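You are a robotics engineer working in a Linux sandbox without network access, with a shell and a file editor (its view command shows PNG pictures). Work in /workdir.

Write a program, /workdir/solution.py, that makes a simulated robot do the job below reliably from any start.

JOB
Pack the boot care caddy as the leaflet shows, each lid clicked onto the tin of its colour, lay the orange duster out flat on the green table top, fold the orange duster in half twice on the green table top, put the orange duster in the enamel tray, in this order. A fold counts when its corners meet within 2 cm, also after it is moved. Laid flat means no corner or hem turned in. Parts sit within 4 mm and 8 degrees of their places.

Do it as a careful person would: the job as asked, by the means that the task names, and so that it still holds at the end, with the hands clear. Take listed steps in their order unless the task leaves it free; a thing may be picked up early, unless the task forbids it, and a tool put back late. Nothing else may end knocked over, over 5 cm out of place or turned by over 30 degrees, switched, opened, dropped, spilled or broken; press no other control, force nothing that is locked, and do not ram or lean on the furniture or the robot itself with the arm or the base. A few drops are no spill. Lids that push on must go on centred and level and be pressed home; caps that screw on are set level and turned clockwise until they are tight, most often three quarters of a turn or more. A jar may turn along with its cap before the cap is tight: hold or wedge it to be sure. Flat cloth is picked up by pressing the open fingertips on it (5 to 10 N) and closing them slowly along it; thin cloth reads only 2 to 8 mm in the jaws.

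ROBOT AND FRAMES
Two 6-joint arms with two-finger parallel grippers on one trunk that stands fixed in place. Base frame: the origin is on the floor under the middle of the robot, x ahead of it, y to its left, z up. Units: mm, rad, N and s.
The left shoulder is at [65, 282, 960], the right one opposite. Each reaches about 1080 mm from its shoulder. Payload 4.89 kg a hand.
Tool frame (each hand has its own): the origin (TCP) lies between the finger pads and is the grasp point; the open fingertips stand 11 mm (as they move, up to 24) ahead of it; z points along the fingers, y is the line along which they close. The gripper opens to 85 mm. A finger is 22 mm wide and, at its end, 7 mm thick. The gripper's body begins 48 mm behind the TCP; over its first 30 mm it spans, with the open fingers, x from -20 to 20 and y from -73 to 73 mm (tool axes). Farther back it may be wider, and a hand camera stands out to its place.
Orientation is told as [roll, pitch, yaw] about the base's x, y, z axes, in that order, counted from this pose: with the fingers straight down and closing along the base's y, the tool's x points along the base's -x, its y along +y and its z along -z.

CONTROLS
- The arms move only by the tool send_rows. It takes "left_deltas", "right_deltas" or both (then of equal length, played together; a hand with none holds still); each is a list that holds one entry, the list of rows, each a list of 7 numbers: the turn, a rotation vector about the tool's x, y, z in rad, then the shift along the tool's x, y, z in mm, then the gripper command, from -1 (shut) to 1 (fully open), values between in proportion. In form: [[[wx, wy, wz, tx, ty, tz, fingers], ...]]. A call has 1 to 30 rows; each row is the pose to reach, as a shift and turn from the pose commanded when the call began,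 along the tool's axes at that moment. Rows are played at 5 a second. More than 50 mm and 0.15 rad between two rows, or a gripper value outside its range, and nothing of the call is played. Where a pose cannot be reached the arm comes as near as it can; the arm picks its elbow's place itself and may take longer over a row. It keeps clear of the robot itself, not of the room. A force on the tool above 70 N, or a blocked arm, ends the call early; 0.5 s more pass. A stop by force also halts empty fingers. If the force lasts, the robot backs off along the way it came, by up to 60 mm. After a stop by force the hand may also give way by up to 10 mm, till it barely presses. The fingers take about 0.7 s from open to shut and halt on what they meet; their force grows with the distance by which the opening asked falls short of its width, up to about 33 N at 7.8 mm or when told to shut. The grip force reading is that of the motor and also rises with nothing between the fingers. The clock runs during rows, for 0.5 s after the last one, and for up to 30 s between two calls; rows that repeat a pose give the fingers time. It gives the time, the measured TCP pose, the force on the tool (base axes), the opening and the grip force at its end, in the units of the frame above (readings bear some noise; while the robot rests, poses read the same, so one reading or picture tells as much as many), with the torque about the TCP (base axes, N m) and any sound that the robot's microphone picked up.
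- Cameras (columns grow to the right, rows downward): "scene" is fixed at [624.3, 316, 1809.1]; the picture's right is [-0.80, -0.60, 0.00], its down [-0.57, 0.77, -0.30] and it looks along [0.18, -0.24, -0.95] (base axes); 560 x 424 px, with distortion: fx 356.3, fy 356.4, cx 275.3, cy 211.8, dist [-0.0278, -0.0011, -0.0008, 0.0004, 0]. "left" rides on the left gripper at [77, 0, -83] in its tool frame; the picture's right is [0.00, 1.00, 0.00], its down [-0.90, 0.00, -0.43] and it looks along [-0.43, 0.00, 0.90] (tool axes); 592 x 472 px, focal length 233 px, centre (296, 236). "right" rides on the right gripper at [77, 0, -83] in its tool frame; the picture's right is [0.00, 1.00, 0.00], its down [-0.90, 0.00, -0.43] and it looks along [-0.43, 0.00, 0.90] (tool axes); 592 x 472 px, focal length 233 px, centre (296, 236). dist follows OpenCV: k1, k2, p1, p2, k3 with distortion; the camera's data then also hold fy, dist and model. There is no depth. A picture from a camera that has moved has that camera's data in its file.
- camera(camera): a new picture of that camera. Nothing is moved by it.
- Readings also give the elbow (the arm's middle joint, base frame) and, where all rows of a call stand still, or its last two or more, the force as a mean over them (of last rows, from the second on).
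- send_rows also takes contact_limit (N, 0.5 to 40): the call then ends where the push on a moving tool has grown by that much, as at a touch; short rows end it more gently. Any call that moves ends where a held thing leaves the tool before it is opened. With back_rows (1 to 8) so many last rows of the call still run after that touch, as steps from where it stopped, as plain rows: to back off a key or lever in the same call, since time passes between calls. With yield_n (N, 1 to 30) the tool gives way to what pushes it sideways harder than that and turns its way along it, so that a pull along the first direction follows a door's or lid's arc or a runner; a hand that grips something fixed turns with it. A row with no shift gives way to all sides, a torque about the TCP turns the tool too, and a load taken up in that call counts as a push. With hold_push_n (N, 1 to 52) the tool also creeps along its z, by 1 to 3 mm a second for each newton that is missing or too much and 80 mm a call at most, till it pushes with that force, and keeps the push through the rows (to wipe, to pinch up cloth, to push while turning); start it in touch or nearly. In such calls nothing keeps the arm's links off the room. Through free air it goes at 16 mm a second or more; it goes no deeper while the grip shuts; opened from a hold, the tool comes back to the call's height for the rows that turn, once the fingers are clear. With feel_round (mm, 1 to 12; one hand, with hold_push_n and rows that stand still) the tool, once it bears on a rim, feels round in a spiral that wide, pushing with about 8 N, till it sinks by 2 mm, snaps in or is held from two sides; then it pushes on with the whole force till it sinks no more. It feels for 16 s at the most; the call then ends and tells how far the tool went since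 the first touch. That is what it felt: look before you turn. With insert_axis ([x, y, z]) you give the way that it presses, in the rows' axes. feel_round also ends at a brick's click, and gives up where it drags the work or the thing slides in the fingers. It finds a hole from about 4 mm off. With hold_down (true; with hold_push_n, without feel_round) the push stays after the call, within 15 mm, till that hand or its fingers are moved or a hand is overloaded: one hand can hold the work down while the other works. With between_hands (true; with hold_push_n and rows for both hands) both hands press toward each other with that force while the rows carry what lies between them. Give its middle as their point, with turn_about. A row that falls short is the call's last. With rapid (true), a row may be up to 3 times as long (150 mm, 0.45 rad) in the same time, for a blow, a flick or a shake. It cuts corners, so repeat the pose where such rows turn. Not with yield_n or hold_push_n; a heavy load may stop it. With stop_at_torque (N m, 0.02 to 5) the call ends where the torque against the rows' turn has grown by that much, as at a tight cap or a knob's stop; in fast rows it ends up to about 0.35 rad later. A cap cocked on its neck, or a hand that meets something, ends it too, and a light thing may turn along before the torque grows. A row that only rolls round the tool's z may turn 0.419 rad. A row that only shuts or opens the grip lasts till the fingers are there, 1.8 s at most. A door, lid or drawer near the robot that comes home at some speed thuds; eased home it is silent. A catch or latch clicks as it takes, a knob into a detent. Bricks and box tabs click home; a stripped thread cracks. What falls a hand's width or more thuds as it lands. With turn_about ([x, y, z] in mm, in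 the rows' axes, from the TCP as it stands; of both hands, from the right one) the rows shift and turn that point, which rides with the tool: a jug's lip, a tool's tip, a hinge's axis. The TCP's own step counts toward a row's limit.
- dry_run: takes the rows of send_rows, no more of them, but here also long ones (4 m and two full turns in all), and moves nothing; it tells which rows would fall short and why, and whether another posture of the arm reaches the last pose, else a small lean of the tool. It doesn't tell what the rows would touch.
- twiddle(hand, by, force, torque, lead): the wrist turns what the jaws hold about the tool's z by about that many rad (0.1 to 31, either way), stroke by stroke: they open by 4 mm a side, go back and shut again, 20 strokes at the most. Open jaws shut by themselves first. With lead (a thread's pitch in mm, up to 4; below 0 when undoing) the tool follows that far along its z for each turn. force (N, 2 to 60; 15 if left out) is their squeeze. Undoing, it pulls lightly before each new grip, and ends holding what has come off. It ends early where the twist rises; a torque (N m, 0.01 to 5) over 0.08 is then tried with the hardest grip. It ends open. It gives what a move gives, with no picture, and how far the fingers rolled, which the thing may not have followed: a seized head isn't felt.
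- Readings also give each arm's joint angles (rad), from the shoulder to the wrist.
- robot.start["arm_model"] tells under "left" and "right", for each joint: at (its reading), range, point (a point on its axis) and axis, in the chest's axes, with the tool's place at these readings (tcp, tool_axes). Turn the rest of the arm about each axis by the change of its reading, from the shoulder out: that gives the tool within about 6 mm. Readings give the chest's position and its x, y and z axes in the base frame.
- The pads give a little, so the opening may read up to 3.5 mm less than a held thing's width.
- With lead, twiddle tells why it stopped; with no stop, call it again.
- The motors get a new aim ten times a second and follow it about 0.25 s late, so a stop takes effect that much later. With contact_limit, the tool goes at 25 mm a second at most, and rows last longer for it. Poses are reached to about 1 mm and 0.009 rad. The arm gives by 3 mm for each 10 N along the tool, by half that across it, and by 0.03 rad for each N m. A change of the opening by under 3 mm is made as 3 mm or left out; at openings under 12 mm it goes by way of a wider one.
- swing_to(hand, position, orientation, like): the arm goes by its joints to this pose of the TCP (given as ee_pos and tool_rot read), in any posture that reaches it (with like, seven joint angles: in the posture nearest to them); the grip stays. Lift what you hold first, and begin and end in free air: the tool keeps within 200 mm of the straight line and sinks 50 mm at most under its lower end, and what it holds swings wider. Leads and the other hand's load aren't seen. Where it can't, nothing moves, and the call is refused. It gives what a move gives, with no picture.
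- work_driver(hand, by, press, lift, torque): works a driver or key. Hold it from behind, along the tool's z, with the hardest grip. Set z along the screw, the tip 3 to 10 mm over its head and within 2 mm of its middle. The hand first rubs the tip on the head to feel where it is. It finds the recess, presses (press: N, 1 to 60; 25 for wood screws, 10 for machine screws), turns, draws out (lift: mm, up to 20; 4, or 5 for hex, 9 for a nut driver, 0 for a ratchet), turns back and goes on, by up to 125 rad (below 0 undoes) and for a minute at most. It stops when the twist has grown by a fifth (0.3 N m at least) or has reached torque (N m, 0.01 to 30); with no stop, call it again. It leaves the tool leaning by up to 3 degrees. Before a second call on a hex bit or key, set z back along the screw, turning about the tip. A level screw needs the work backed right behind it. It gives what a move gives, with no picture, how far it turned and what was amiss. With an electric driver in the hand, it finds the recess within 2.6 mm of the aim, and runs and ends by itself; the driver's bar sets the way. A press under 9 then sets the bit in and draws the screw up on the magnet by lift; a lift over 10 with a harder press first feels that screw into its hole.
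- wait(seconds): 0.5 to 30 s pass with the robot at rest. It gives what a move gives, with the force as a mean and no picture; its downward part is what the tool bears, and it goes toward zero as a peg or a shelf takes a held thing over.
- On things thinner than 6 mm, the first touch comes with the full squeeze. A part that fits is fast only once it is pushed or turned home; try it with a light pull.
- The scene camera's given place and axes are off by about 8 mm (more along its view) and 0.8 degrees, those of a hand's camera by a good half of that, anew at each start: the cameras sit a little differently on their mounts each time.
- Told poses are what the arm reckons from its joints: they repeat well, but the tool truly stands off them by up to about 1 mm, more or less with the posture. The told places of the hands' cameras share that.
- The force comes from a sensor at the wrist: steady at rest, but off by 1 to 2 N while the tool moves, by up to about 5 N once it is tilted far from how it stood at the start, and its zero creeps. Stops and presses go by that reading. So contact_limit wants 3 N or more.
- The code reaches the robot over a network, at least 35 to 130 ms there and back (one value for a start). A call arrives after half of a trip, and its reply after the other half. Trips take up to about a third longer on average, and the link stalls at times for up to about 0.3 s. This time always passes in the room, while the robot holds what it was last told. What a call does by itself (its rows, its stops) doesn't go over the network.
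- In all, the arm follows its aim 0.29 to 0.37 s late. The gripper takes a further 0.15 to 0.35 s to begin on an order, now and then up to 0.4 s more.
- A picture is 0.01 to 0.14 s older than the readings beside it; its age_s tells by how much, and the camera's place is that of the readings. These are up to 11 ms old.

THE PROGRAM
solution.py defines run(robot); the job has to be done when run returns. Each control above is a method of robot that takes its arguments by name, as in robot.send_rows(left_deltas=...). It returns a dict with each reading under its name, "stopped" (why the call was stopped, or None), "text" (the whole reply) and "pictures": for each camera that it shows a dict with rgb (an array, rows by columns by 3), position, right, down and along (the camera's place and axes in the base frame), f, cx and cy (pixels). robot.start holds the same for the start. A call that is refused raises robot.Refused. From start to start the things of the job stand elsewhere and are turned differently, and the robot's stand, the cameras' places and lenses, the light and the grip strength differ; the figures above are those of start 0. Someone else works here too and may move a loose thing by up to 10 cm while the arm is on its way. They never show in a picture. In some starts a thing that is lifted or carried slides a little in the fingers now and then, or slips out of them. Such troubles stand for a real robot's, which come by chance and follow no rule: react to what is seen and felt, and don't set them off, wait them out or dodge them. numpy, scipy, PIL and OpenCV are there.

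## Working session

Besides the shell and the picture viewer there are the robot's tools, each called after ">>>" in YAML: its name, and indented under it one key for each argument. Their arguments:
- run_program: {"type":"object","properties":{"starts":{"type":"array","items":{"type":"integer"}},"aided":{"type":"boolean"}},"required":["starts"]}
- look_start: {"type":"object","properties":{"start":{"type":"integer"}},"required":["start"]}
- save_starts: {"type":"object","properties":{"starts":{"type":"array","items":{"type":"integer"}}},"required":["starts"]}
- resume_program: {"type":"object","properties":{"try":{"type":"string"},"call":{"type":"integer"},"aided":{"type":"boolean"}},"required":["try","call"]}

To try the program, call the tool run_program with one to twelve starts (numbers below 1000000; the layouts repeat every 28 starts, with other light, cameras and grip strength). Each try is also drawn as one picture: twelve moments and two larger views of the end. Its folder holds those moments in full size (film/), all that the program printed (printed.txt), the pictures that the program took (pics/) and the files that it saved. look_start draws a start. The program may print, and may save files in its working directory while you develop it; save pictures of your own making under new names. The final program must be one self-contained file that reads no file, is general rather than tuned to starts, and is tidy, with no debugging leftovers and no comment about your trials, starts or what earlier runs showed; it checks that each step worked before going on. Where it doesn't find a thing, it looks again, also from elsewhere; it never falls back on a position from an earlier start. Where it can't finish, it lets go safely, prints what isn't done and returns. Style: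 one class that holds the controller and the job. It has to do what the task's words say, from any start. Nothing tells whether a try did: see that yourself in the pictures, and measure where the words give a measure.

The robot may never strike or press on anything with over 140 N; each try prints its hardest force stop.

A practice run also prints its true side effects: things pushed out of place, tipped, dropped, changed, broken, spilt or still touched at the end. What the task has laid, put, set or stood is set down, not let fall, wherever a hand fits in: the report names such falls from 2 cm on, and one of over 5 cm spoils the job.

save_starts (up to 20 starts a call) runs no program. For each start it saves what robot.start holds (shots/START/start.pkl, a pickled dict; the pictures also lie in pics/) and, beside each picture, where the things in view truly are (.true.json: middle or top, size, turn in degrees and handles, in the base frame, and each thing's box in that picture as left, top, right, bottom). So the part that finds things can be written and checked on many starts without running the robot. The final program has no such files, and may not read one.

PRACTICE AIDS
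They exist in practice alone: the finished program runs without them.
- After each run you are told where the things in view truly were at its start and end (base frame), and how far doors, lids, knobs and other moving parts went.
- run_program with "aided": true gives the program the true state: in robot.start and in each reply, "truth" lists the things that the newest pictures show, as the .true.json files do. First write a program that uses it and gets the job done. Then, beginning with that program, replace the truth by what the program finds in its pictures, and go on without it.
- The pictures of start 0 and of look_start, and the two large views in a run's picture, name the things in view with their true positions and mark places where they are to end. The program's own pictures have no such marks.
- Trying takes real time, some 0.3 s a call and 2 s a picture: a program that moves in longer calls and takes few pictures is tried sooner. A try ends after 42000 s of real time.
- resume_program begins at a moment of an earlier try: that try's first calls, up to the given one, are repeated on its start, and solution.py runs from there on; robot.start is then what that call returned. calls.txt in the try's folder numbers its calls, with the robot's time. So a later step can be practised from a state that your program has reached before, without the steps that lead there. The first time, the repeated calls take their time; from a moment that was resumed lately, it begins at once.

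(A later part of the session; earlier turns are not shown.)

```bash
cd /workdir; cat src/e_fallen.py
```

```text
    # ---------------------------------------------------------------- retrieving a fallen part

    def look_round(self, place):
        """Pictures of a place from three sides."""
        bearing = self.posture(self.packer, (place, DOWNWARD))[1]
        return [self.look_at(self.packer, place - at(65 * toward(bearing + twist), 0), 240, twist, opening=85)
                for twist in (-1.7, 0.0, 1.7)]

    def evidence(self, view, look):
        """From -1 to 1, how much each pixel of a view speaks for a part with this look."""
        blue = np.log(view.image[..., 2])
        ridge = blue - cv2.morphologyEx(blue, cv2.MORPH_OPEN, np.ones((7, 7), np.uint8))
        wood = self.likeness(view.tone, "cloth")
        if look == "ring":
            return 5 * ramp(ridge, 0.03, 0.15) * ramp(blue, -0.1, 0.1) - 1
        if look == "bristles":
            likeness = ramp(cv2.blur(ridge, (7, 7)), 0.03, 0.12) * ramp(cv2.blur(view.tone[..., 2], (7, 7)), -0.2, -0.5) * (1 - wood)
        else:
            likeness = self.likeness(view.tone, look)
        return likeness - (1 - likeness) * (0.3 + 0.7 * np.maximum(self.likeness(view.tone, "table"), wood))

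    def unclaimed(self, view):
        """The pixels of a view that show neither the gripper nor a part whose place is known."""
        mask = view.free.copy()
        for name, (position, axes) in self.things.items():
            if name in SEATS:
                pixels = self.project(view, position + (skin(name, 20)[0] + SIZE[shape_of(name)][2] / 2 * UP) @ axes.T)
                cv2.fillConvexPoly(mask, cv2.convexHull(pixels.round().astype(np.int32)), 0.4)
        return cv2.erode(mask * view.free, None)

    def locate(self, name, views, near):
        """Finds a part that lies anyhow, by trying poses at random and drawing in on those that look most like it."""
        (points, normals, looks), (edges, outward, _) = skin(name), skin(name, 20)
        masks = [self.unclaimed(view) for view in views]
        maps = [{look: (self.evidence(view, look) * mask).astype(np.float32) for look in set(looks)} for view, mask in zip(views, masks)]
        chance = np.random.default_rng(0)

        def merit(middles, axes):
            def placed(local):
                return middles[:, None] + local @ axes.transpose(0, 2, 1)

            total = 0
            for view, evidence, mask in zip(views, maps, masks):
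                sight = (unit(view.eye - middles)[:, None] @ axes)[:, 0]
                pixels, facing = self.project(view, placed(points)), np.maximum(sight @ normals.T, 0) * 4 / len(points)
                total += sum((self.sample(image, pixels[:, looks == look]) * facing[:, looks == look]).sum(1)
                             for look, image in evidence.items())
                inner, outer = (self.project(view, placed(edges + step * outward)) for step in (-2, 2))
                step = np.linalg.norm((self.sample(view.tone, inner) - self.sample(view.tone, outer)) * (1, 1, 0.4), axis=-1)
                total += np.average((2 * ramp(step, 0.03, 0.25) - 1) * self.sample(mask, inner), 1, np.exp(-40 * (sight @ outward.T) ** 2))
            sunk = np.maximum(TABLE - placed(edges)[..., 2].min(1), 0)
            return total / len(views) - 0.03 * sunk + 0.03 * axes[:, 2, 2]

        places, levels = self.grid(near, 240, 4), TABLE + np.arange(6, 70, 4)
        anything = [np.max([image for look, image in evidence.items() if look not in ("ring", "brown")], 0) for evidence in maps]
        solid = np.array([np.mean([self.plan_view(view, places, z, image + 1)[0] for view, image in zip(views, anything)], 0) for z in levels])
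        seeds = [at(places[tuple(spot)], levels[level]) for level, *spot in self.peaks(ndimage.gaussian_filter(solid, (1, 2.5, 2.5)), 0.6, 30, 11)]
        found = []
        for seed in [seed for seed in seeds if self.on_table(seed)][:8]:
            middles = seed + chance.normal(0, 9, (1500, 3))
            axes = Rotation.from_quat(chance.normal(0, (1, 1, 1.5, 1.5), (1500, 4))).as_matrix()
            for spread in np.geomspace(6, 0.7, 12):
                best = np.resize(np.argsort(-merit(middles, axes))[:int(4 + 8 * spread)], 300)
                noise = spread * chance.normal(size=(2, 300, 3)) * (np.arange(300) >= 20)[:, None]
                middles, axes = middles[best] + noise[0], turn(noise[1] / 25) @ axes[best]
                axes[-60:] = axes[-60:] @ turn(chance.choice([-1, 1, 2], (60, 1)) * np.pi / 2 * np.eye(3)[chance.integers(2, size=60)])
            found.append((merit(middles[:1], axes[:1])[0], middles[0], axes[0]))
        score, middle, axes = max(found, key=lambda entry: entry[0], default=(-1, near, np.eye(3)))
        self.found = found  #DBG
        return (middle - SIZE[shape_of(name)][2] / 2 * axes[:, 2], axes) if score > 0.6 else None

    def free_spot(self, views, near):
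        """A roomy place on the table that is easy to reach."""
        places = self.grid(near, 350, 5)
        room = 5 * ndimage.distance_transform_edt(ndimage.binary_closing(self.bare_table(views, places), iterations=2))
        far = np.linalg.norm(places - self.shoulder(self.packer)[:2], axis=-1)
        worth = np.minimum(room, 85) - 0.05 * np.linalg.norm(places - near[:2], axis=-1) - 0.3 * np.maximum(abs(far - 620) - 160, 0)
        return places.reshape(-1, 2)[worth.argmax()]

    def awkwardness(self, tool, width):
        """How badly a pose suits the hand for gripping or releasing something of this width; infinite if it is impossible."""
        if tool[1][2, 2] > -0.42 or not all(self.reaches(self.packer, raised(tool, rise), 3) for rise in (0, 70)):
            return np.inf
        things = {**self.things, "table top": (at(tool[0], TABLE - SIZE["top"][2]), np.eye(3))}
        room = min(self.room(tool, width + spare, things) for spare in (0, 18))
        return 20 * (1 + tool[1][2, 2]) - min(room, 8) if room > 0 else np.inf

    def plan_righting(self, shape, pose, spot):
        """The tool poses for gripping a part that lies anyhow and for setting it on a spot, as upright as can be,
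        and the width of the grip."""
        half_x, half_y, height = SIZE[shape]
        middle, axes = pose[0] + height / 2 * pose[1][:, 2], pose[1]
        sides = [(spin(yaw), 2 * half_y) for yaw in np.radians(np.arange(0, 360, 10 if half_x == half_y else 180))]
        if shape == "brush":
            sides += [(turn((roll, 0, 0)) @ side, height) for roll in (-np.pi / 2, np.pi / 2) for side, _ in sides]
        grips = []
        for (side, width), pitch, depth in itertools.product(sides, np.radians(np.arange(-90, 91, 10)), (8, 4, -4)[:2 + (height > 20)]):
            tool = axes @ side @ tool_axes(0, pitch)
            if abs(tool[2, 1]) < (0.75 if shape == "brush" else 0.2):
                take = middle + (depth - fingertip(width)) * tool[:, 2], tool
                grips.append((self.awkwardness(take, width) + 30 * abs(tool[2, 1]) + 8 * abs(pitch) - depth / 2, take, width))
        righting = unit(np.cross(axes[:, 2], UP)) * np.arccos(np.clip(axes[2, 2], -1, 1))
        for share in (1, 0.68, 0) if shape != "bottle" else (1, 0):
            best = np.inf, None
            for (cost, take, width), yaw in itertools.product(sorted(grips, key=lambda grip: grip[0]), np.radians(np.arange(0, 360, 15))):
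                if cost - 8 < best[0]:
                    twist = spin(yaw) @ turn(share * righting)
                    level = TABLE + abs((twist @ axes)[2]) @ (half_x, half_y, height / 2)
                    put = compose((at(spot, level) - twist @ middle, twist), take)
                    cost += self.awkwardness(put, width) + abs(abs(self.posture(self.packer, put)[2]) - 1.2)
                    best = min(best, (cost, (take, put, width)), key=lambda way: way[0])
            if best[1]:
                return best[1]
        return None

    def stand_up(self, name, pose, spot):
        """Picks up a fallen part and sets it down on a spot of the table; tells whether it did."""
        hand, way = self.packer, self.plan_righting(shape_of(name), pose, spot)
        self.P('righting', name, way and [(p, np.degrees(split(a)[0])) for p, a in way[:2]], way and way[2])  #DBG
        if way is None:
            return False
        take, put, width = way

        def withdrawn(tool, by):
            return tool[0] - by * tool[1][:, 2], tool[1]

        self.travel(hand, withdrawn(take, 45), TABLE + 145, opening=width + 18, settle=1)
        if self.move(hand, take, contact_limit=5):
            self.move(hand, withdrawn(self.pose(hand), 4))
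        if np.linalg.norm(self.pose(hand)[0] - take[0]) < 14:
            self.grip(hand, 0)
        caught = abs(self.width(hand) - width) < 6
        self.dbg('caught', name, caught, self.pose(hand)[0] - take[0])  #DBG
        if caught:
            self.travel(hand, raised(put, 25), TABLE + 145, settle=1)
            caught = abs(self.width(hand) - width) < 6
        if caught:
            self.move(hand, raised(put, -20), contact_limit=4)
            self.dbg('stood', name, self.pose(hand)[0] - put[0])  #DBG
        self.grip(hand, max(self.width(hand), width) + 10)
        self.move(hand, withdrawn(self.pose(hand), 45), step=15)
        return caught
```

```bash
cd /workdir; cat src/e_caddy.py
```

```text
    # ---------------------------------------------------------------- packing the caddy

    def seat(self, name):
        return compose(self.things[CADDY], (np.array(SEATS[name], float), np.eye(3)))

    @staticmethod
    def hold(shape, pitch, shift):
        """The tool's pose in the frame of a part that it grips at this pitch, so far from its middle."""
        axes = tool_axes(0, pitch)
        tip = np.array([shift + 6 * np.tan(pitch), 0, GRIP_HEIGHT[shape] + 11 * abs(np.sin(pitch))])
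        return tip - fingertip(2 * SIZE[shape][1]) * axes[:, 2], axes

    def best_turn(self, name, pose, hold, spare, lift, rolls=(0,)):
        """The turn of a part about its upright axis, and its roll, that suit the hand best at this pose."""
        hand, shape = self.packer, shape_of(name)
        others = {other: place for other, place in self.things.items() if other != name}
        best = None
        for yaw in np.radians(np.arange(0, 360, 180 if shape == "brush" else 12)):
            for roll in rolls:
                twist = spin(yaw) @ turn((roll, 0, 0))
                tool = compose((pose[0], pose[1] @ twist), hold)
                if self.reaches(hand, tool, 3) and self.reaches(hand, raised(tool, lift), 3):
                    room = self.room(tool, 2 * SIZE[shape][1] + spare, others)
                    cost = (160 * abs(roll) + 1.5 * abs(self.posture(hand, tool)[2])
                            - 0.4 * min(room, 15) - 5 * min(room - 1.5, 0))
                    if best is None or cost < best.cost:
                        best = SimpleNamespace(cost=cost, twist=twist, roll=roll, room=room, tool=tool)
                    break
        return best

    def plan(self, name):
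        """Chooses how to hold a part so that the hand reaches, and has room at, both ends of its way."""
        shape = shape_of(name)
        rolls = np.radians(sorted(np.arange(-18, 19, 1.5), key=abs)) if shape == "brush" else (0,)
        pitches = np.radians(sorted(np.arange(-30, 31, 5), key=abs))
        best = None
        for pitch, shift in itertools.product(pitches, (0, -12, 12, -24, 24) if shape == "brush" else (0,)):
            cost = 20 * abs(pitch) + 0.1 * abs(shift)
            if best and cost - 10 > best.cost:
                continue
            hold = self.hold(shape, pitch, shift)
            put = self.best_turn(name, self.seat(name), hold, 5, 28, rolls)
            take = put and self.best_turn(name, self.things[name], hold, 12, 40, rolls[:13])
            if take and (best is None or cost + put.cost + take.cost < best.cost):
                best = SimpleNamespace(cost=cost + put.cost + take.cost, hold=hold, put=put, take=take)
        return best

    def take(self, name):
        """Picks a part up from the table; gives the plan by which it is held."""
        hand, shape = self.packer, shape_of(name)
        width, height = 2 * SIZE[shape][1], SIZE[shape][2]
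        for _ in range(4):
            if name not in self.things and not self.search(name):
                return None
            plan, before = self.plan(name), self.things[name]
            if plan is None:
                return None
            opening = width + np.clip(8 + plan.take.room, 7, 16)
            over = raised(plan.take.tool, 92 - GRIP_HEIGHT[shape])
            self.travel(hand, over, over[0][2], opening=opening, settle=2)
            if not self.update(self.look(hand), before[0], 170, name):
                self.search(name)
                continue
            plan = self.plan(name)
            if plan is None or np.linalg.norm(self.things[name][0] - before[0]) > 25:
                continue
            tool = plan.take.tool
            opening = width + np.clip(8 + plan.take.room, 7, 16)
            self.travel(hand, raised(tool, max(height, 34) + 8 - GRIP_HEIGHT[shape]), over[0][2] - 3,
                        opening=opening, settle=1)
            if not self.move(hand, tool, contact_limit=5):
                self.grip(hand, 0)
                if abs(self.width(hand) - width + 0.5) < 3:
                    return plan
                self.grip(hand, opening)
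            self.move(hand, raised(self.pose(hand), 80))
        return None

    def holds(self, name):
        return abs(self.width(self.packer) - 2 * SIZE[shape_of(name)][1] + 0.5) < 4

    def carry_height(self, name, goal):
        """The level of a carried part's foot that takes it and the hand over all that stands on its way."""
        start, level = self.pose(self.packer)[0], TABLE + 62
        for other, (position, _) in self.things.items():
            gap = min(np.linalg.norm((start + share * (goal - start) - position)[:2]) for share in np.linspace(0, 1, 30))
            if other != name and gap < 130:
                level = max(level, position[2] + SIZE[shape_of(other)][2] + 12)
        return level

    def see_in_hand(self, view, name, held):
        """Where a held part sits in the tool's frame, as it may have slid or tipped between the pads."""
        tool = self.pose(self.packer)
        expected = compose(tool, held)
        lengthwise, closing, upright = expected[1].T

        def shift(direction, size):
            return (*size * direction, 0, 0, 0)

        def tip(size):
            return (*np.cross(upright * SIZE[shape_of(name)][2], size * closing), *size * closing)

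        firm = self.fit(view, name, expected, [shift(lengthwise, 2.5)], slight=[shift(closing, 2)])
        loose = [self.fit(view, name, expected, [shift(lengthwise, size), shift(upright, size), tip(0.03 * size)],
                          slight=[shift(closing, 2)]) for size in (3, 7, 14)]
        fit = min(filter(None, loose), key=lambda fit: fit.error, default=None)
        self.dbg_hand(name, view, firm, fit, expected)  #DBG
        if firm and (fit is None or firm.error < fit.error + (0.35 if name == "black brush" else 0.15)):
            fit = firm
        return compose(invert(tool), fit.pose) if fit and fit.support > 0.6 else None

    def see_caddy(self, view, others):
        """Brings the caddy's pose up to date from a view; tells how far it had moved."""
        before = self.things[CADDY]
        fit = self.fit(view, CADDY, before, self.level_freedoms("caddy", 6), others)
        if not fit or fit.support < 0.7:
            fit = self.detect(view, [CADDY], before[0], 260).get(CADDY)
        self.dbg_caddy(view, fit)  #DBG
        if not fit or fit.support < 0.7:
            return None
        self.things[CADDY] = fit.pose
        self.things.update({name: self.seat(name) for name in self.packed})
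        return np.linalg.norm(fit.pose[0] - before[0]) + 100 * np.linalg.norm(fit.pose[1][:, 0] - before[1][:, 0])

    def over_seat(self, name, plan, held, height):
        """The tool pose that has a held part's foot so high over its seat, as upright as the arm can make it."""
        position, axes = self.seat(name)
        planned = axes @ plan.put.twist @ plan.hold[1]
        tipped = Rotation.from_matrix(axes @ plan.put.twist @ held[1].T @ planned.T).as_rotvec()
        for share in (1, 0.75, 0.5, 0.25, 0) if np.linalg.norm(tipped) > 0.05 else (0,):
            tool = turn(share * tipped) @ planned
            pose = position - tool @ held[0], tool
            if self.reaches(self.packer, raised(pose, 20)):
                break
        return raised(pose, height)

    def sight_seat(self, name, plan, held):
        """Hovers over a part's seat until the caddy is seen to stand still; gives how the part is held."""
        hand = self.packer
        for attempt in range(5):
            seat = self.seat(name)[0]
            over = self.over_seat(name, plan, held, TABLE + 62 - seat[2])
            level = self.carry_height(name, seat) + plan.hold[0][2]
            self.travel(hand, over, level, settle=2)
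            for rise in (0, 70, 160):
                if rise:
                    self.move(hand, raised(over, rise), settle=2)
                if not self.holds(name):
                    return None
                view = self.look(hand)
                held = held if rise else self.see_in_hand(view, name, held) or held
                others = {other: pose for other, pose in self.things.items() if other != CADDY}
                moved = self.see_caddy(view, {**others, name: compose(self.pose(hand), held)})
                if moved is not None:
                    break
            if moved is None or moved < 12:
                break
        return held

    def set_in(self, name, plan, held, insist):
        """Lowers a part held so into its seat; if it insists, it feels for the seat where the part meets the rim."""
        hand, home = self.packer, self.over_seat(name, plan, held, 0)
        depth = 8 if shape_of(name) == "lid" else 14

        def proud():
            return self.pose(hand)[0][2] - home[0][2] > depth / 2

        for _ in range(2):
            self.move(hand, raised(home, depth + 4 + 14 * abs(plan.put.roll)), settle=1)
        self.move(hand, raised(home, -3), contact_limit=6)
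        self.dbg('touch', name, self.pose(hand)[0] - home[0])  #DBG
        if insist and proud() and self.holds(name):
            self.press(hand, 10, 3)
            self.dbg('pushed', name, self.pose(hand)[0] - home[0])  #DBG
        if insist and proud() and self.holds(name):
            self.press(hand, 12, 5, feel_round=5)
            self.dbg('felt', name, self.pose(hand)[0] - home[0])  #DBG
            self.move(hand, raised(self.pose(hand), home[0][2] - 3 - self.pose(hand)[0][2]), contact_limit=6)
            self.dbg('touch', name, self.pose(hand)[0] - home[0])  #DBG
        if proud():
            self.move(hand, raised(self.pose(hand), 8))
        return not proud()

    def put(self, name, plan):
        """Carries the held part to its seat, sets it in and lets go. A part that seems to have slid in the fingers
        is first tried as it was taken, and one that will not go in is set back on the table."""
        hand, shape = self.packer, shape_of(name)
        held = taken = invert(plan.hold)
        origin = self.things.pop(name)
        for attempt in range(3):
            held = self.sight_seat(name, plan, held)
            if held is None:
                self.things[name] = origin
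                return False
            slid = np.linalg.norm(held[0] - taken[0])
            guesses = [(held, True)]
            if slid > 2.5 and not attempt:
                guesses = [(taken, False), (held, True)] if slid < 10 else [(taken, True)]
            seated = any(self.set_in(name, plan, *guess) for guess in guesses)
            if seated:
                break
        else:
            self.things[name], above = origin, raised(plan.take.tool, 20)
            self.travel(hand, above, self.carry_height(name, origin[0]) + plan.hold[0][2], settle=1)
            self.move(hand, raised(above, -30), contact_limit=5)
        self.grip(hand, 2 * SIZE[shape][1] + np.clip(3 + plan.put.room, 5, 10))
        self.move(hand, raised(self.pose(hand), 30 if shape == "lid" else 60))
        return seated

    def click(self, name, plan):
        """Presses a lid home on its tin with the shut fingertips."""
        hand, axes = self.packer, self.over_seat(name, plan, invert(plan.hold), 0)[1]
        lowest = fingertip(0) * axes[:, 2] - 9 * np.clip(10 * axes[2, 0], -1, 1) * axes[:, 0]
        top = self.seat(name)[0] + SIZE["lid"][2] * UP - lowest, axes
        self.move(hand, raised(top, 25), opening=0, settle=3)
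        self.move(hand, raised(top, -3), contact_limit=5)
        self.dbg('on lid', name, self.pose(hand)[0] - top[0])  #DBG
        for _ in range(2):
            if not self.snapped():
                self.press(hand, 52, 8)
                self.dbg('pressed', name, self.pose(hand)[0] - top[0])  #DBG
        self.move(hand, raised(top, 50))
        return self.snapped()

    def snapped(self):
        return any("snap" in sound or "click" in sound for sound in self.heard)

    def sits(self, name):
        """Looks whether a part stands in its seat, from a second side if the first leaves doubt."""
        others = {other: pose for other, pose in self.things.items() if other != CADDY}
        for twist in (0.0, 0.9):
            view = self.look_at(self.packer, self.seat(name)[0] + 20 * UP, 190, twist, opening=85)
            self.see_caddy(view, {**others, name: self.seat(name)})
            seat = self.seat(name)
            fit = self.fit(view, name, seat, self.level_freedoms(shape_of(name), 2), others)
            self.dbg_sits(name, view, fit, others)  #DBG
            if (fit and fit.support > (0.5 if shape_of(name) == "bottle" else 0.65) and np.linalg.norm(fit.pose[0] - seat[0]) < 5
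                    and self.colour_match(view, name, fit.pose, others) > 0.5):
                return True
        return False

    def pack(self):
        """Packs the parts in the leaflet's order. One that was felt to go in but is not seen there counts
        as packed only if it is nowhere on the table."""
        for name in SEATS:
            felt = False
            for _ in range(4):
                plan = self.take(name)
                self.dbg_plan(name, plan)  #DBG
                if felt and name not in self.things:
                    print(f"The {name} went into its seat but could not be made out there.")
                    break
                self.heard.clear()
                felt = plan and (self.put(name, plan) or self.sits(name))
                if felt and shape_of(name) == "lid":
                    felt = self.click(name, plan) or self.click(name, plan)
                if felt and self.sits(name):
                    break
            else:
                return False
            self.packed.append(name)
            self.things[name] = self.seat(name)
        return True
```

```bash
cd /workdir; cat src/b_motion.py src/d_survey.py src/y_run.py
```

```text
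    def __init__(self, robot):
        self.robot = robot
        self.state = dict(robot.start)
        self.opening = {hand: 85.0 for hand in SIDE}
        self.table_colour, self.mount, self.calibrated = {}, {}, set()
        self.heard = []
        self.things, self.packed = {}, []
        self.table = None
        self.packer = "left"
        self.pinched = {}
        self.largest, self.tried = 0.0, []
        self.ground = self.bench = self.duster = None
        self.lifts, self.misses, self.loose = itertools.count(), 0, 0.0

    # ---------------------------------------------------------------- moving

    def pose(self, hand):
        axes = Rotation.from_euler("xyz", self.state[hand + "_tool_rot"]).as_matrix() @ DOWNWARD
        return np.array(self.state[hand + "_ee_pos"], float), axes

    def width(self, hand):
        return float(np.clip(self.state[hand + "_width"], 0, 85))

    def force(self, hand):
        return np.array(self.state[hand + "_contact_force"], float)

    def shoulder(self, hand):
        return np.array(self.state["chest position"]) + (60, 420 * SIDE[hand], 0)

    def posture(self, hand, pose):
        """The stretch from shoulder to wrist, the arm's heading and the wrist's roll and bend for a tool pose."""
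        position, axes = pose
        x, y, z = position - 242 * axes[:, 2] - self.shoulder(hand)
        radius = np.sqrt(max(x * x + y * y - 133.5 ** 2, 1))
        bearing = np.arctan2(y, x) + SIDE[hand] * np.arctan2(133.5, radius)
        cos, sin = np.cos(bearing), np.sin(bearing)
        link = axes.T @ (-sin, cos, 0)
        link = np.array([-link[1], link[0], 0]) / max(np.hypot(link[0], link[1]), 1e-6)
        offset = 100 * axes @ link
        out = offset[0] * cos + offset[1] * sin
        reach = np.hypot(radius - out, z - offset[2])
        forearm = np.arccos(np.clip((reach ** 2 + 392 ** 2 - 425 ** 2) / (2 * 392 * reach), -1, 1))
        bend = np.arctan2(radius - out, z - offset[2]) + forearm + np.arctan2(offset[2], out)
        return reach, bearing, np.arctan2(link[1], -link[0]), bend

    def reaches(self, hand, pose, margin=0):
        reach, _, roll, bend = self.posture(hand, pose)
        return 170 < reach < 811 - margin and abs(roll) < 2.75 and bend < 4.68

    def limbs(self, hand, pose):
        """Balls that cover the forearm, wrist and hand at a tool pose, as centres and radii."""
        position, axes = pose
        bearing = spin(self.posture(hand, pose)[1])
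        inward = -SIDE[hand] * bearing[:, 1]
        link = unit(np.cross(axes[:, 2], bearing[:, 1])) * np.sign(-axes[2, 2])
        third = position - 242 * axes[:, 2]
        second = third - 100 * link
        first = second - 127 * inward
        span = first - self.shoulder(hand)
        length = min(np.linalg.norm(span), 816)
        along = (length ** 2 + 425 ** 2 - 392 ** 2) / (2 * length)
        elbow = (self.shoulder(hand) + along * unit(span)
                 + np.sqrt(max(425 ** 2 - along ** 2, 0)) * np.cross(unit(span), bearing[:, 1]))
        pieces = [(elbow, first, 46), (first - 20 * inward, second, 48), (second - 20 * link, third, 48),
                  (third - 20 * axes[:, 2], position - 80 * axes[:, 2], 48),
                  (position + axes @ (0, -35, -40), position + axes @ (0, 35, -40), 25),
                  (position + axes @ (40, 0, -110), position + axes @ LENS, 32)]
        return (np.concatenate([np.linspace(a, b, 8) for a, b, _ in pieces]),
                np.repeat([radius for *_, radius in pieces], 8))

    def gap(self, poses):
        """The room between the two arms at these tool poses; a hand without one stays where it is."""
        (left, left_radii), (right, right_radii) = (self.limbs(hand, poses.get(hand) or self.pose(hand)) for hand in SIDE)
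        return (np.linalg.norm(left[:, None] - right, axis=-1) - left_radii[:, None] - right_radii).min()

    def passable(self, tracks):
        """Tells whether the arms keep clear of each other along these tracks."""
        least = min(12, self.gap({}) - 3)
        return all(self.gap({hand: row[:2] for hand, row in zip(tracks, rows)}) >= least for rows in zip(*tracks.values()))

    def dodge(self, hand, track):
        """A free hand's track, bent round the other arm where it is high enough; it ends as near to its goal as it can."""
        rows = [(*self.pose(hand), track[0][2])] + track
        for size, angle in itertools.product((45, 90, 160, 260), (0, 0.8, -0.8, 1.6, -1.6, 2.4, -2.4)):
            offset = at(size * toward(SIDE[hand] * (np.pi / 2 + angle)), 0)
            poses = self.route(hand, [(position + ramp(position[2] - TABLE, 45, 130) * offset, axes) for position, axes, _ in rows], 49)
            if self.passable({hand: poses}) and all(
                    pose[0][2] < TABLE + 50 or not self.table or self.room(pose, 85, self.things) > 0 for pose in poses):
                back = self.path(hand, poses[-1], track[-1][:2], 25)
                poses += itertools.takewhile(lambda pose: self.gap({hand: pose}) > 16, back)
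                self.P('dodge', hand, size, angle, poses[-1][0] - track[-1][0])  #DBG
                return [(*pose, track[-1][2]) for pose in poses + poses[-1:] * 2]
        raise RuntimeError("the arms would meet")

    def path(self, hand, start, goal, step=45.0):
        """Poses from start to goal, turning the way round that the wrist allows."""
        (lean0, yaw0), (lean1, yaw1) = split(start[1]), split(goal[1])
        (bearing0, roll0), (bearing1, roll1) = self.posture(hand, start)[1:3], self.posture(hand, goal)[1:3]
        likely = wrap(bearing1 - bearing0) - (roll1 - roll0)
        swing = likely + wrap(yaw1 - yaw0 - likely)
        count = int(max(np.linalg.norm(goal[0] - start[0]) / step,
                        np.hypot(swing, np.linalg.norm(lean1 - lean0)) / 0.135)) + 1
        poses = []
        for share in np.arange(1, count + 1) / count:
            position = start[0] + share * (goal[0] - start[0])
            axes = turn(lean0 + share * (lean1 - lean0)) @ tool_axes(yaw0 + share * swing)
            poses.append((position, axes))
        return poses

    def within_reach(self, hand, pose):
        """The pose, drawn toward the shoulder as far as the arm needs."""
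        inward = unit((self.shoulder(hand) - pose[0]) * (1, 1, 0))
        for _ in range(3):
            pose = pose[0] + inward * max(self.posture(hand, pose)[0] - 812, 0), pose[1]
        return pose

    def subdivide(self, tracks):
        """The tracks, with rows put in wherever a step is longer than the robot takes."""
        fine = {hand: [(*self.pose(hand), None)] for hand in tracks}
        for rows in zip(*tracks.values()):
            steps = [(*done[-1][:2], row[0] - done[-1][0], Rotation.from_matrix(row[1] @ done[-1][1].T).as_rotvec(), row[2])
                     for done, row in zip(fine.values(), rows)]
            count = 1 + int(max(max(np.linalg.norm(step[2]) / 49.5, np.linalg.norm(step[3]) / 0.147) for step in steps))
            for done, (position, axes, shift, twist, opening) in zip(fine.values(), steps):
                done += [(position + share * shift, turn(share * twist) @ axes, opening) for share in np.arange(1, count + 1) / count]
        return {hand: track[1:] for hand, track in fine.items()}

    def play(self, tracks, **options):
        """Plays each hand's list of (position, axes, opening); tells why it stopped early, if it did.
        It goes on where only cloth that was not meant to be held has left the fingers."""
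        count = max(map(len, tracks.values()))
        tracks = self.subdivide({hand: track + track[-1:] * (count - len(track)) for hand, track in tracks.items()})
        if not self.passable(tracks):
            if options or any(hand in self.pinched for hand in tracks):
                raise RuntimeError("the arms would meet")
            return any([self.play({hand: self.dodge(hand, track)}) for hand, track in tracks.items()])
        origins, count = {hand: self.pose(hand) for hand in SIDE}, max(map(len, tracks.values()))
        for first in range(0, count, 30):
            deltas = {}
            for hand, track in tracks.items():
                rows, (origin, frame) = track[first:first + 30], origins[hand]
                deltas[hand + "_deltas"] = [[[*Rotation.from_matrix(frame.T @ axes).as_rotvec().tolist(),
                                              *((position - origin) @ frame).tolist(), 2 * opening / 85 - 1]
                                             for position, axes, opening in rows]]
                origins[hand], self.opening[hand] = rows[-1][:2], rows[-1][2]
            self.state.update(self.robot.send_rows(**deltas, **options))
            self.heard += [line for line in self.state["text"].splitlines() if line.startswith("heard")]
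            brushed = re.search(r"row (\d+).*left the tool", self.state["text"])
            if brushed and self.bench and not self.pinched and first + int(brushed[1]) < count:
                return self.play({hand: track[first + int(brushed[1]):] for hand, track in tracks.items()}, **options)
            if self.state["stopped"]:
                break
        return self.state["stopped"]

    def route(self, hand, goals, step=45.0):
        poses = [self.pose(hand)]
        for goal in goals:
            poses += self.path(hand, poses[-1], goal, step)
        rows = poses[:1]
        for pose in poses[1:]:
            rows += self.path(hand, rows[-1], self.within_reach(hand, pose), 49.0)
        return rows[1:]

    def move(self, hand, *goals, opening=None, step=45.0, settle=0, **options):
        opening = self.opening[hand] if opening is None else float(opening)
        track = [(*pose, opening) for pose in self.route(hand, goals, step)]
        return self.play({hand: track + track[-1:] * settle}, **options)

    def grip(self, hand, opening, rows=2):
        return self.play({hand: [(*self.pose(hand), float(opening))] * rows})

    def travel(self, hand, goal, height, **options):
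        """Goes to a pose with the TCP no lower than height while it moves sideways."""
        here = self.pose(hand)
        goals = [raised(here, height - here[0][2])] if here[0][2] < height - 2 else []
        goals += [raised(goal, height - goal[0][2])] if goal[0][2] < height - 2 else []
        return self.move(hand, *goals, goal, **options)

    def press(self, hand, force, rows, **options):
        """Pushes straight down with this force."""
        position, axes = self.pose(hand)
        return self.play({hand: [(position, axes, self.opening[hand])] * rows},
                         hold_push_n=force, insert_axis=(-UP @ axes).tolist(), **options)

    def park(self, hand):
        """Takes a hand out of the way, high up in front of its own shoulder."""
        place = at(self.shoulder(hand) + (400, 0, 0), TABLE + 290)
        if np.linalg.norm(self.pose(hand)[0] - place) > 20:
            self.travel(hand, (place, tool_axes(0)), TABLE + 160)

    def room(self, pose, opening, things):
        """How much room the hand has at a pose, from these things and from the leaflets behind the table."""
        hulls = hand_hulls(opening)
        local = np.concatenate([((hull[:, None] + hull) / 2)[np.triu_indices(len(hull))] for hull in hulls] + [[LENS]])
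        points = pose[0] + local @ pose[1].T
        girth = np.where(np.arange(len(points)) == len(points) - 1, 30, 0)
        gaps = [self.table.back - 35 + 0.25 * (points[:, 2] - TABLE) - points @ self.table.axes[:, 1]]
        gaps += [distance_to(shape_of(name), (points - position) @ axes, name == TRAY) for name, (position, axes) in things.items()
                 if np.linalg.norm(position[:2] - pose[0][:2]) < 130 + SIZE[shape_of(name)][0]]
        return (np.min(gaps, 0) - girth).min()

    # ---------------------------------------------------------------- looking round

    def look(self, camera):
        return self.prepare(camera, self.robot.camera(camera=camera)["pictures"][camera])

    def look_at(self, hand, target, distance, twist=0.0, opening=None):
        """Takes a picture of a place from above, with the hand twisted so far from the arm's heading."""
        bearing = self.posture(hand, (target, tool_axes(0)))[1]
        outward = spin(bearing)[:, 1]
        for lean in np.radians(np.arange(0, 60, 4)):
            axes = turn(-lean * outward) @ tool_axes(bearing + twist)
            pose = target - axes @ (distance * np.array([-0.17, 0, 0.985]) + LENS), axes
            pose = raised(pose, max(TABLE + 135 - pose[0][2], 0))
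            if self.reaches(hand, pose, 5):
                break
        while self.table and self.room(pose, 85, {}) < 25:
            pose = pose[0] - 10 * self.table.axes[:, 1], pose[1]
        self.travel(hand, pose, TABLE + 135, opening=opening, settle=2)
        return self.look(hand)

    def bare_table(self, views, places):
        """Where any of the views shows the green of the table."""
        bare = np.zeros(places.shape[:2], bool)
        for view in views:
            tone, shown = self.plan_view(view, places, TABLE)
            green = shown & (self.likeness(tone, "table") > 0.8)
            bare |= ndimage.binary_opening(green, iterations=2)
        return bare

    def map_table(self, views):
        """Finds the table top as a rectangle, its second axis pointing to the back, where the caddy stands."""
        places = self.grid((700, 0), 900, 5)
        labels, count = ndimage.label(ndimage.binary_closing(self.bare_table(views, places), iterations=2))
        if not count:
            return
        spots = places[labels == 1 + np.argmax(np.bincount(labels.ravel())[1:])]
        _, (first, second), degrees = cv2.minAreaRect(spots.astype(np.float32))
        axes = spin(np.radians(degrees + 90 * (second > first)))
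        middle = np.median(spots, 0)
        behind = self.things[CADDY][0][:2] - middle if CADDY in self.things else middle
        axes = axes @ spin(np.pi * (behind @ axes[:2, 1] < 0))
        low, high = np.percentile(spots @ axes[:2, :2], (0.05, 99.95), axis=0)
        if CADDY in self.things:
            low[1] = np.percentile(spots @ axes[:2, 1], 0.7)
            high[1] = low[1] + TABLE_DEPTH
        self.table = SimpleNamespace(axes=axes, low=low, high=high, back=high[1])

    def on_table(self, place, margin=0):
        if self.table is None:
            return True
        local = (place @ self.table.axes)[:2]
        return bool(np.all(local > self.table.low - margin) and np.all(local < self.table.high + margin))

    def calibrate(self, hand, sightings):
        """Finds how a hand's camera sits on its mount from things that it saw from several sides."""
        groups = []
        for name, fit in sightings:
            group = next((g for g in groups if g[0] == name and np.linalg.norm(g[1][0].pose[0] - fit.pose[0]) < 22
                          and (name != CADDY or g[1][0].pose[1][:, 0] @ fit.pose[1][:, 0] > 0.99)), None)
            if group:
                group[1].append(fit)
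            else:
                groups.append((name, [fit]))

        def misfit(values):
            errors = [values[:3] / 20, values[3:6] / 0.04]
            for (name, fits), (dx, dy, yaw) in zip(groups, values[6:].reshape(-1, 3)):
                errors.append([0.01 * yaw])
                for fit in fits:
                    axes = spin(yaw) @ fits[0].pose[1] if name == CADDY else fit.pose[1]
                    points = fits[0].pose[0] + (dx, dy, 0) + fit.local @ axes.T
                    pixels = self.project(fit.view, points, self.camera_pose(fit.view, values[:6]))
                    errors.append(fit.trust * np.sum((pixels - fit.pixels) * fit.normals, 1))
            return np.concatenate(errors)

        start = np.concatenate([self.mount.get(hand, np.zeros(6)), np.zeros(3 * len(groups))])
        for scale in (2.0, 0.4):
            start = least_squares(misfit, start, loss="cauchy", f_scale=scale, x_scale="jac", max_nfev=15).x
        self.mount[hand] = start[:6]
        self.calibrated.add(hand)

    def find_caddy(self, views):
        """Goes to look at the likeliest places of the caddy until it is seen well."""
        guesses = [guess for view in views for guess in self.guess_blocks(view, CADDY, (700, 0), 700)
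                   if self.on_table(guess[1])]
        places = [guess[1] for guess in sorted(guesses, key=lambda guess: -guess[0])]
        tried = []
        for place in places[:6] + self.table_spots():
            if any(np.linalg.norm(place - other) < 90 for other in tried):
                continue
            tried.append(place)
            hand = "left" if place[1] > 0 else "right"
            view = self.look_at(hand, place, 290, opening=85)
            fits = []
            for depth in (0, -7, 7, -14, 14, -21, 21):
                self.mount[hand] = np.array([0, 0, depth, 0, 0, 0], float)
                self.aim(view)
                fits += [(fit, self.mount[hand]) for fit in self.detect(view, [CADDY], place, 300).values()]
                if fits and fits[-1][0].merit > 0.9:
                    break
            fit, self.mount[hand] = max(fits, key=lambda pair: pair[0].merit, default=(None, np.zeros(6)))
            self.aim(view)
            if fit and fit.merit > 0.68:
                self.things[CADDY] = fit.pose
                return view
        return None

    def table_spots(self):
        """Places from which the table within the arms' reach can be searched."""
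        spots = [at((x, y), TABLE) for y in range(-600, 700, 200) for x in range(350, 1000, 200)]
        return [spot for spot in spots if self.on_table(spot, 30)]

    def survey(self):
        """Finds the table, the caddy and its parts, and calibrates the camera of the hand that packs."""
        views = [self.prepare(camera, picture) for camera, picture in self.state["pictures"].items()]
        self.map_table(views)
        first = self.find_caddy(views)
        if first is None:
            return False
        hand = self.packer = "left" if self.things[CADDY][0][1] > 0 else "right"
        self.park(OTHER[hand])
        views.append(first)
        self.map_table(views)
        along, backward = self.table.axes[:, 0], self.table.axes[:, 1]
        caddy = self.things[CADDY][0]
        front = caddy + backward * (self.table.low[1] + 150 - caddy @ backward)
        inward = along * np.sign((self.table.low[0] + self.table.high[0]) / 2 - caddy @ along)
        for shift, twist in ((0, 1.4), (230, 0.0), (100, -1.4)):
            views.append(self.look_at(hand, front + shift * inward, 270, twist))
        self.map_table(views)
        own = [view for view in views if view.camera == hand]
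        for _ in range(2):
            sightings = []
            for view in own:
                self.aim(view)
                sightings += self.detect(view, [CADDY, *SEATS], front + 100 * inward + 80 * backward, 400).items()
            self.calibrate(hand, [(name, fit) for name, fit in sightings
                                  if shape_of(name) in ("caddy", "lid", "tin") and fit.merit > 0.65])
        for name, fit in sorted(sightings, key=lambda sighting: sighting[1].merit * sighting[1].shown):
            self.things[name] = fit.pose
        for name in SEATS:
            if name not in self.things:
                self.search(name)
        return True

    def update(self, view, centre, reach, wanted):
        """Brings the places of the loose parts up to date from a view; tells whether it shows the wanted one."""
        found = self.detect(view, [name for name in SEATS if name not in self.packed], centre, reach)
        for name, fit in found.items():
            if fit.shown > 0.7 if name == wanted else fit.shown > 0.9 and fit.merit > 0.75:
                self.things[name] = fit.pose
        return wanted in found and found[wanted].shown > 0.7

    def search(self, name):
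        """Looks over the table for a part, beginning where it or the caddy was last seen."""
        last = self.things.pop(name, self.things[CADDY])[0]
        spots = sorted(self.table_spots(), key=lambda spot: np.linalg.norm(spot - last))
        for spot in [at(last, TABLE)] + spots[:8]:
            if self.update(self.look_at(self.packer, spot, 270, opening=85), spot, 300, name):
                return True
        return False


    # ---------------------------------------------------------------- the job

    def run(self):
        steps = ["pack the caddy", "lay the duster flat", "fold it once", "fold it again", "put it in the tray"]
        done = 0
        try:
            if self.survey() and self.pack():
                done = 1 + self.finish_duster()
            self.put_down()
            for hand in SIDE:
                self.park(hand)
        except (RuntimeError, self.robot.Refused) as trouble:
            print("Stopped:", trouble)
        print("Not done: " + ", ".join(steps[done:]) if steps[done:] else "The job is done.")


def run(robot):
    Job(robot).run()
```

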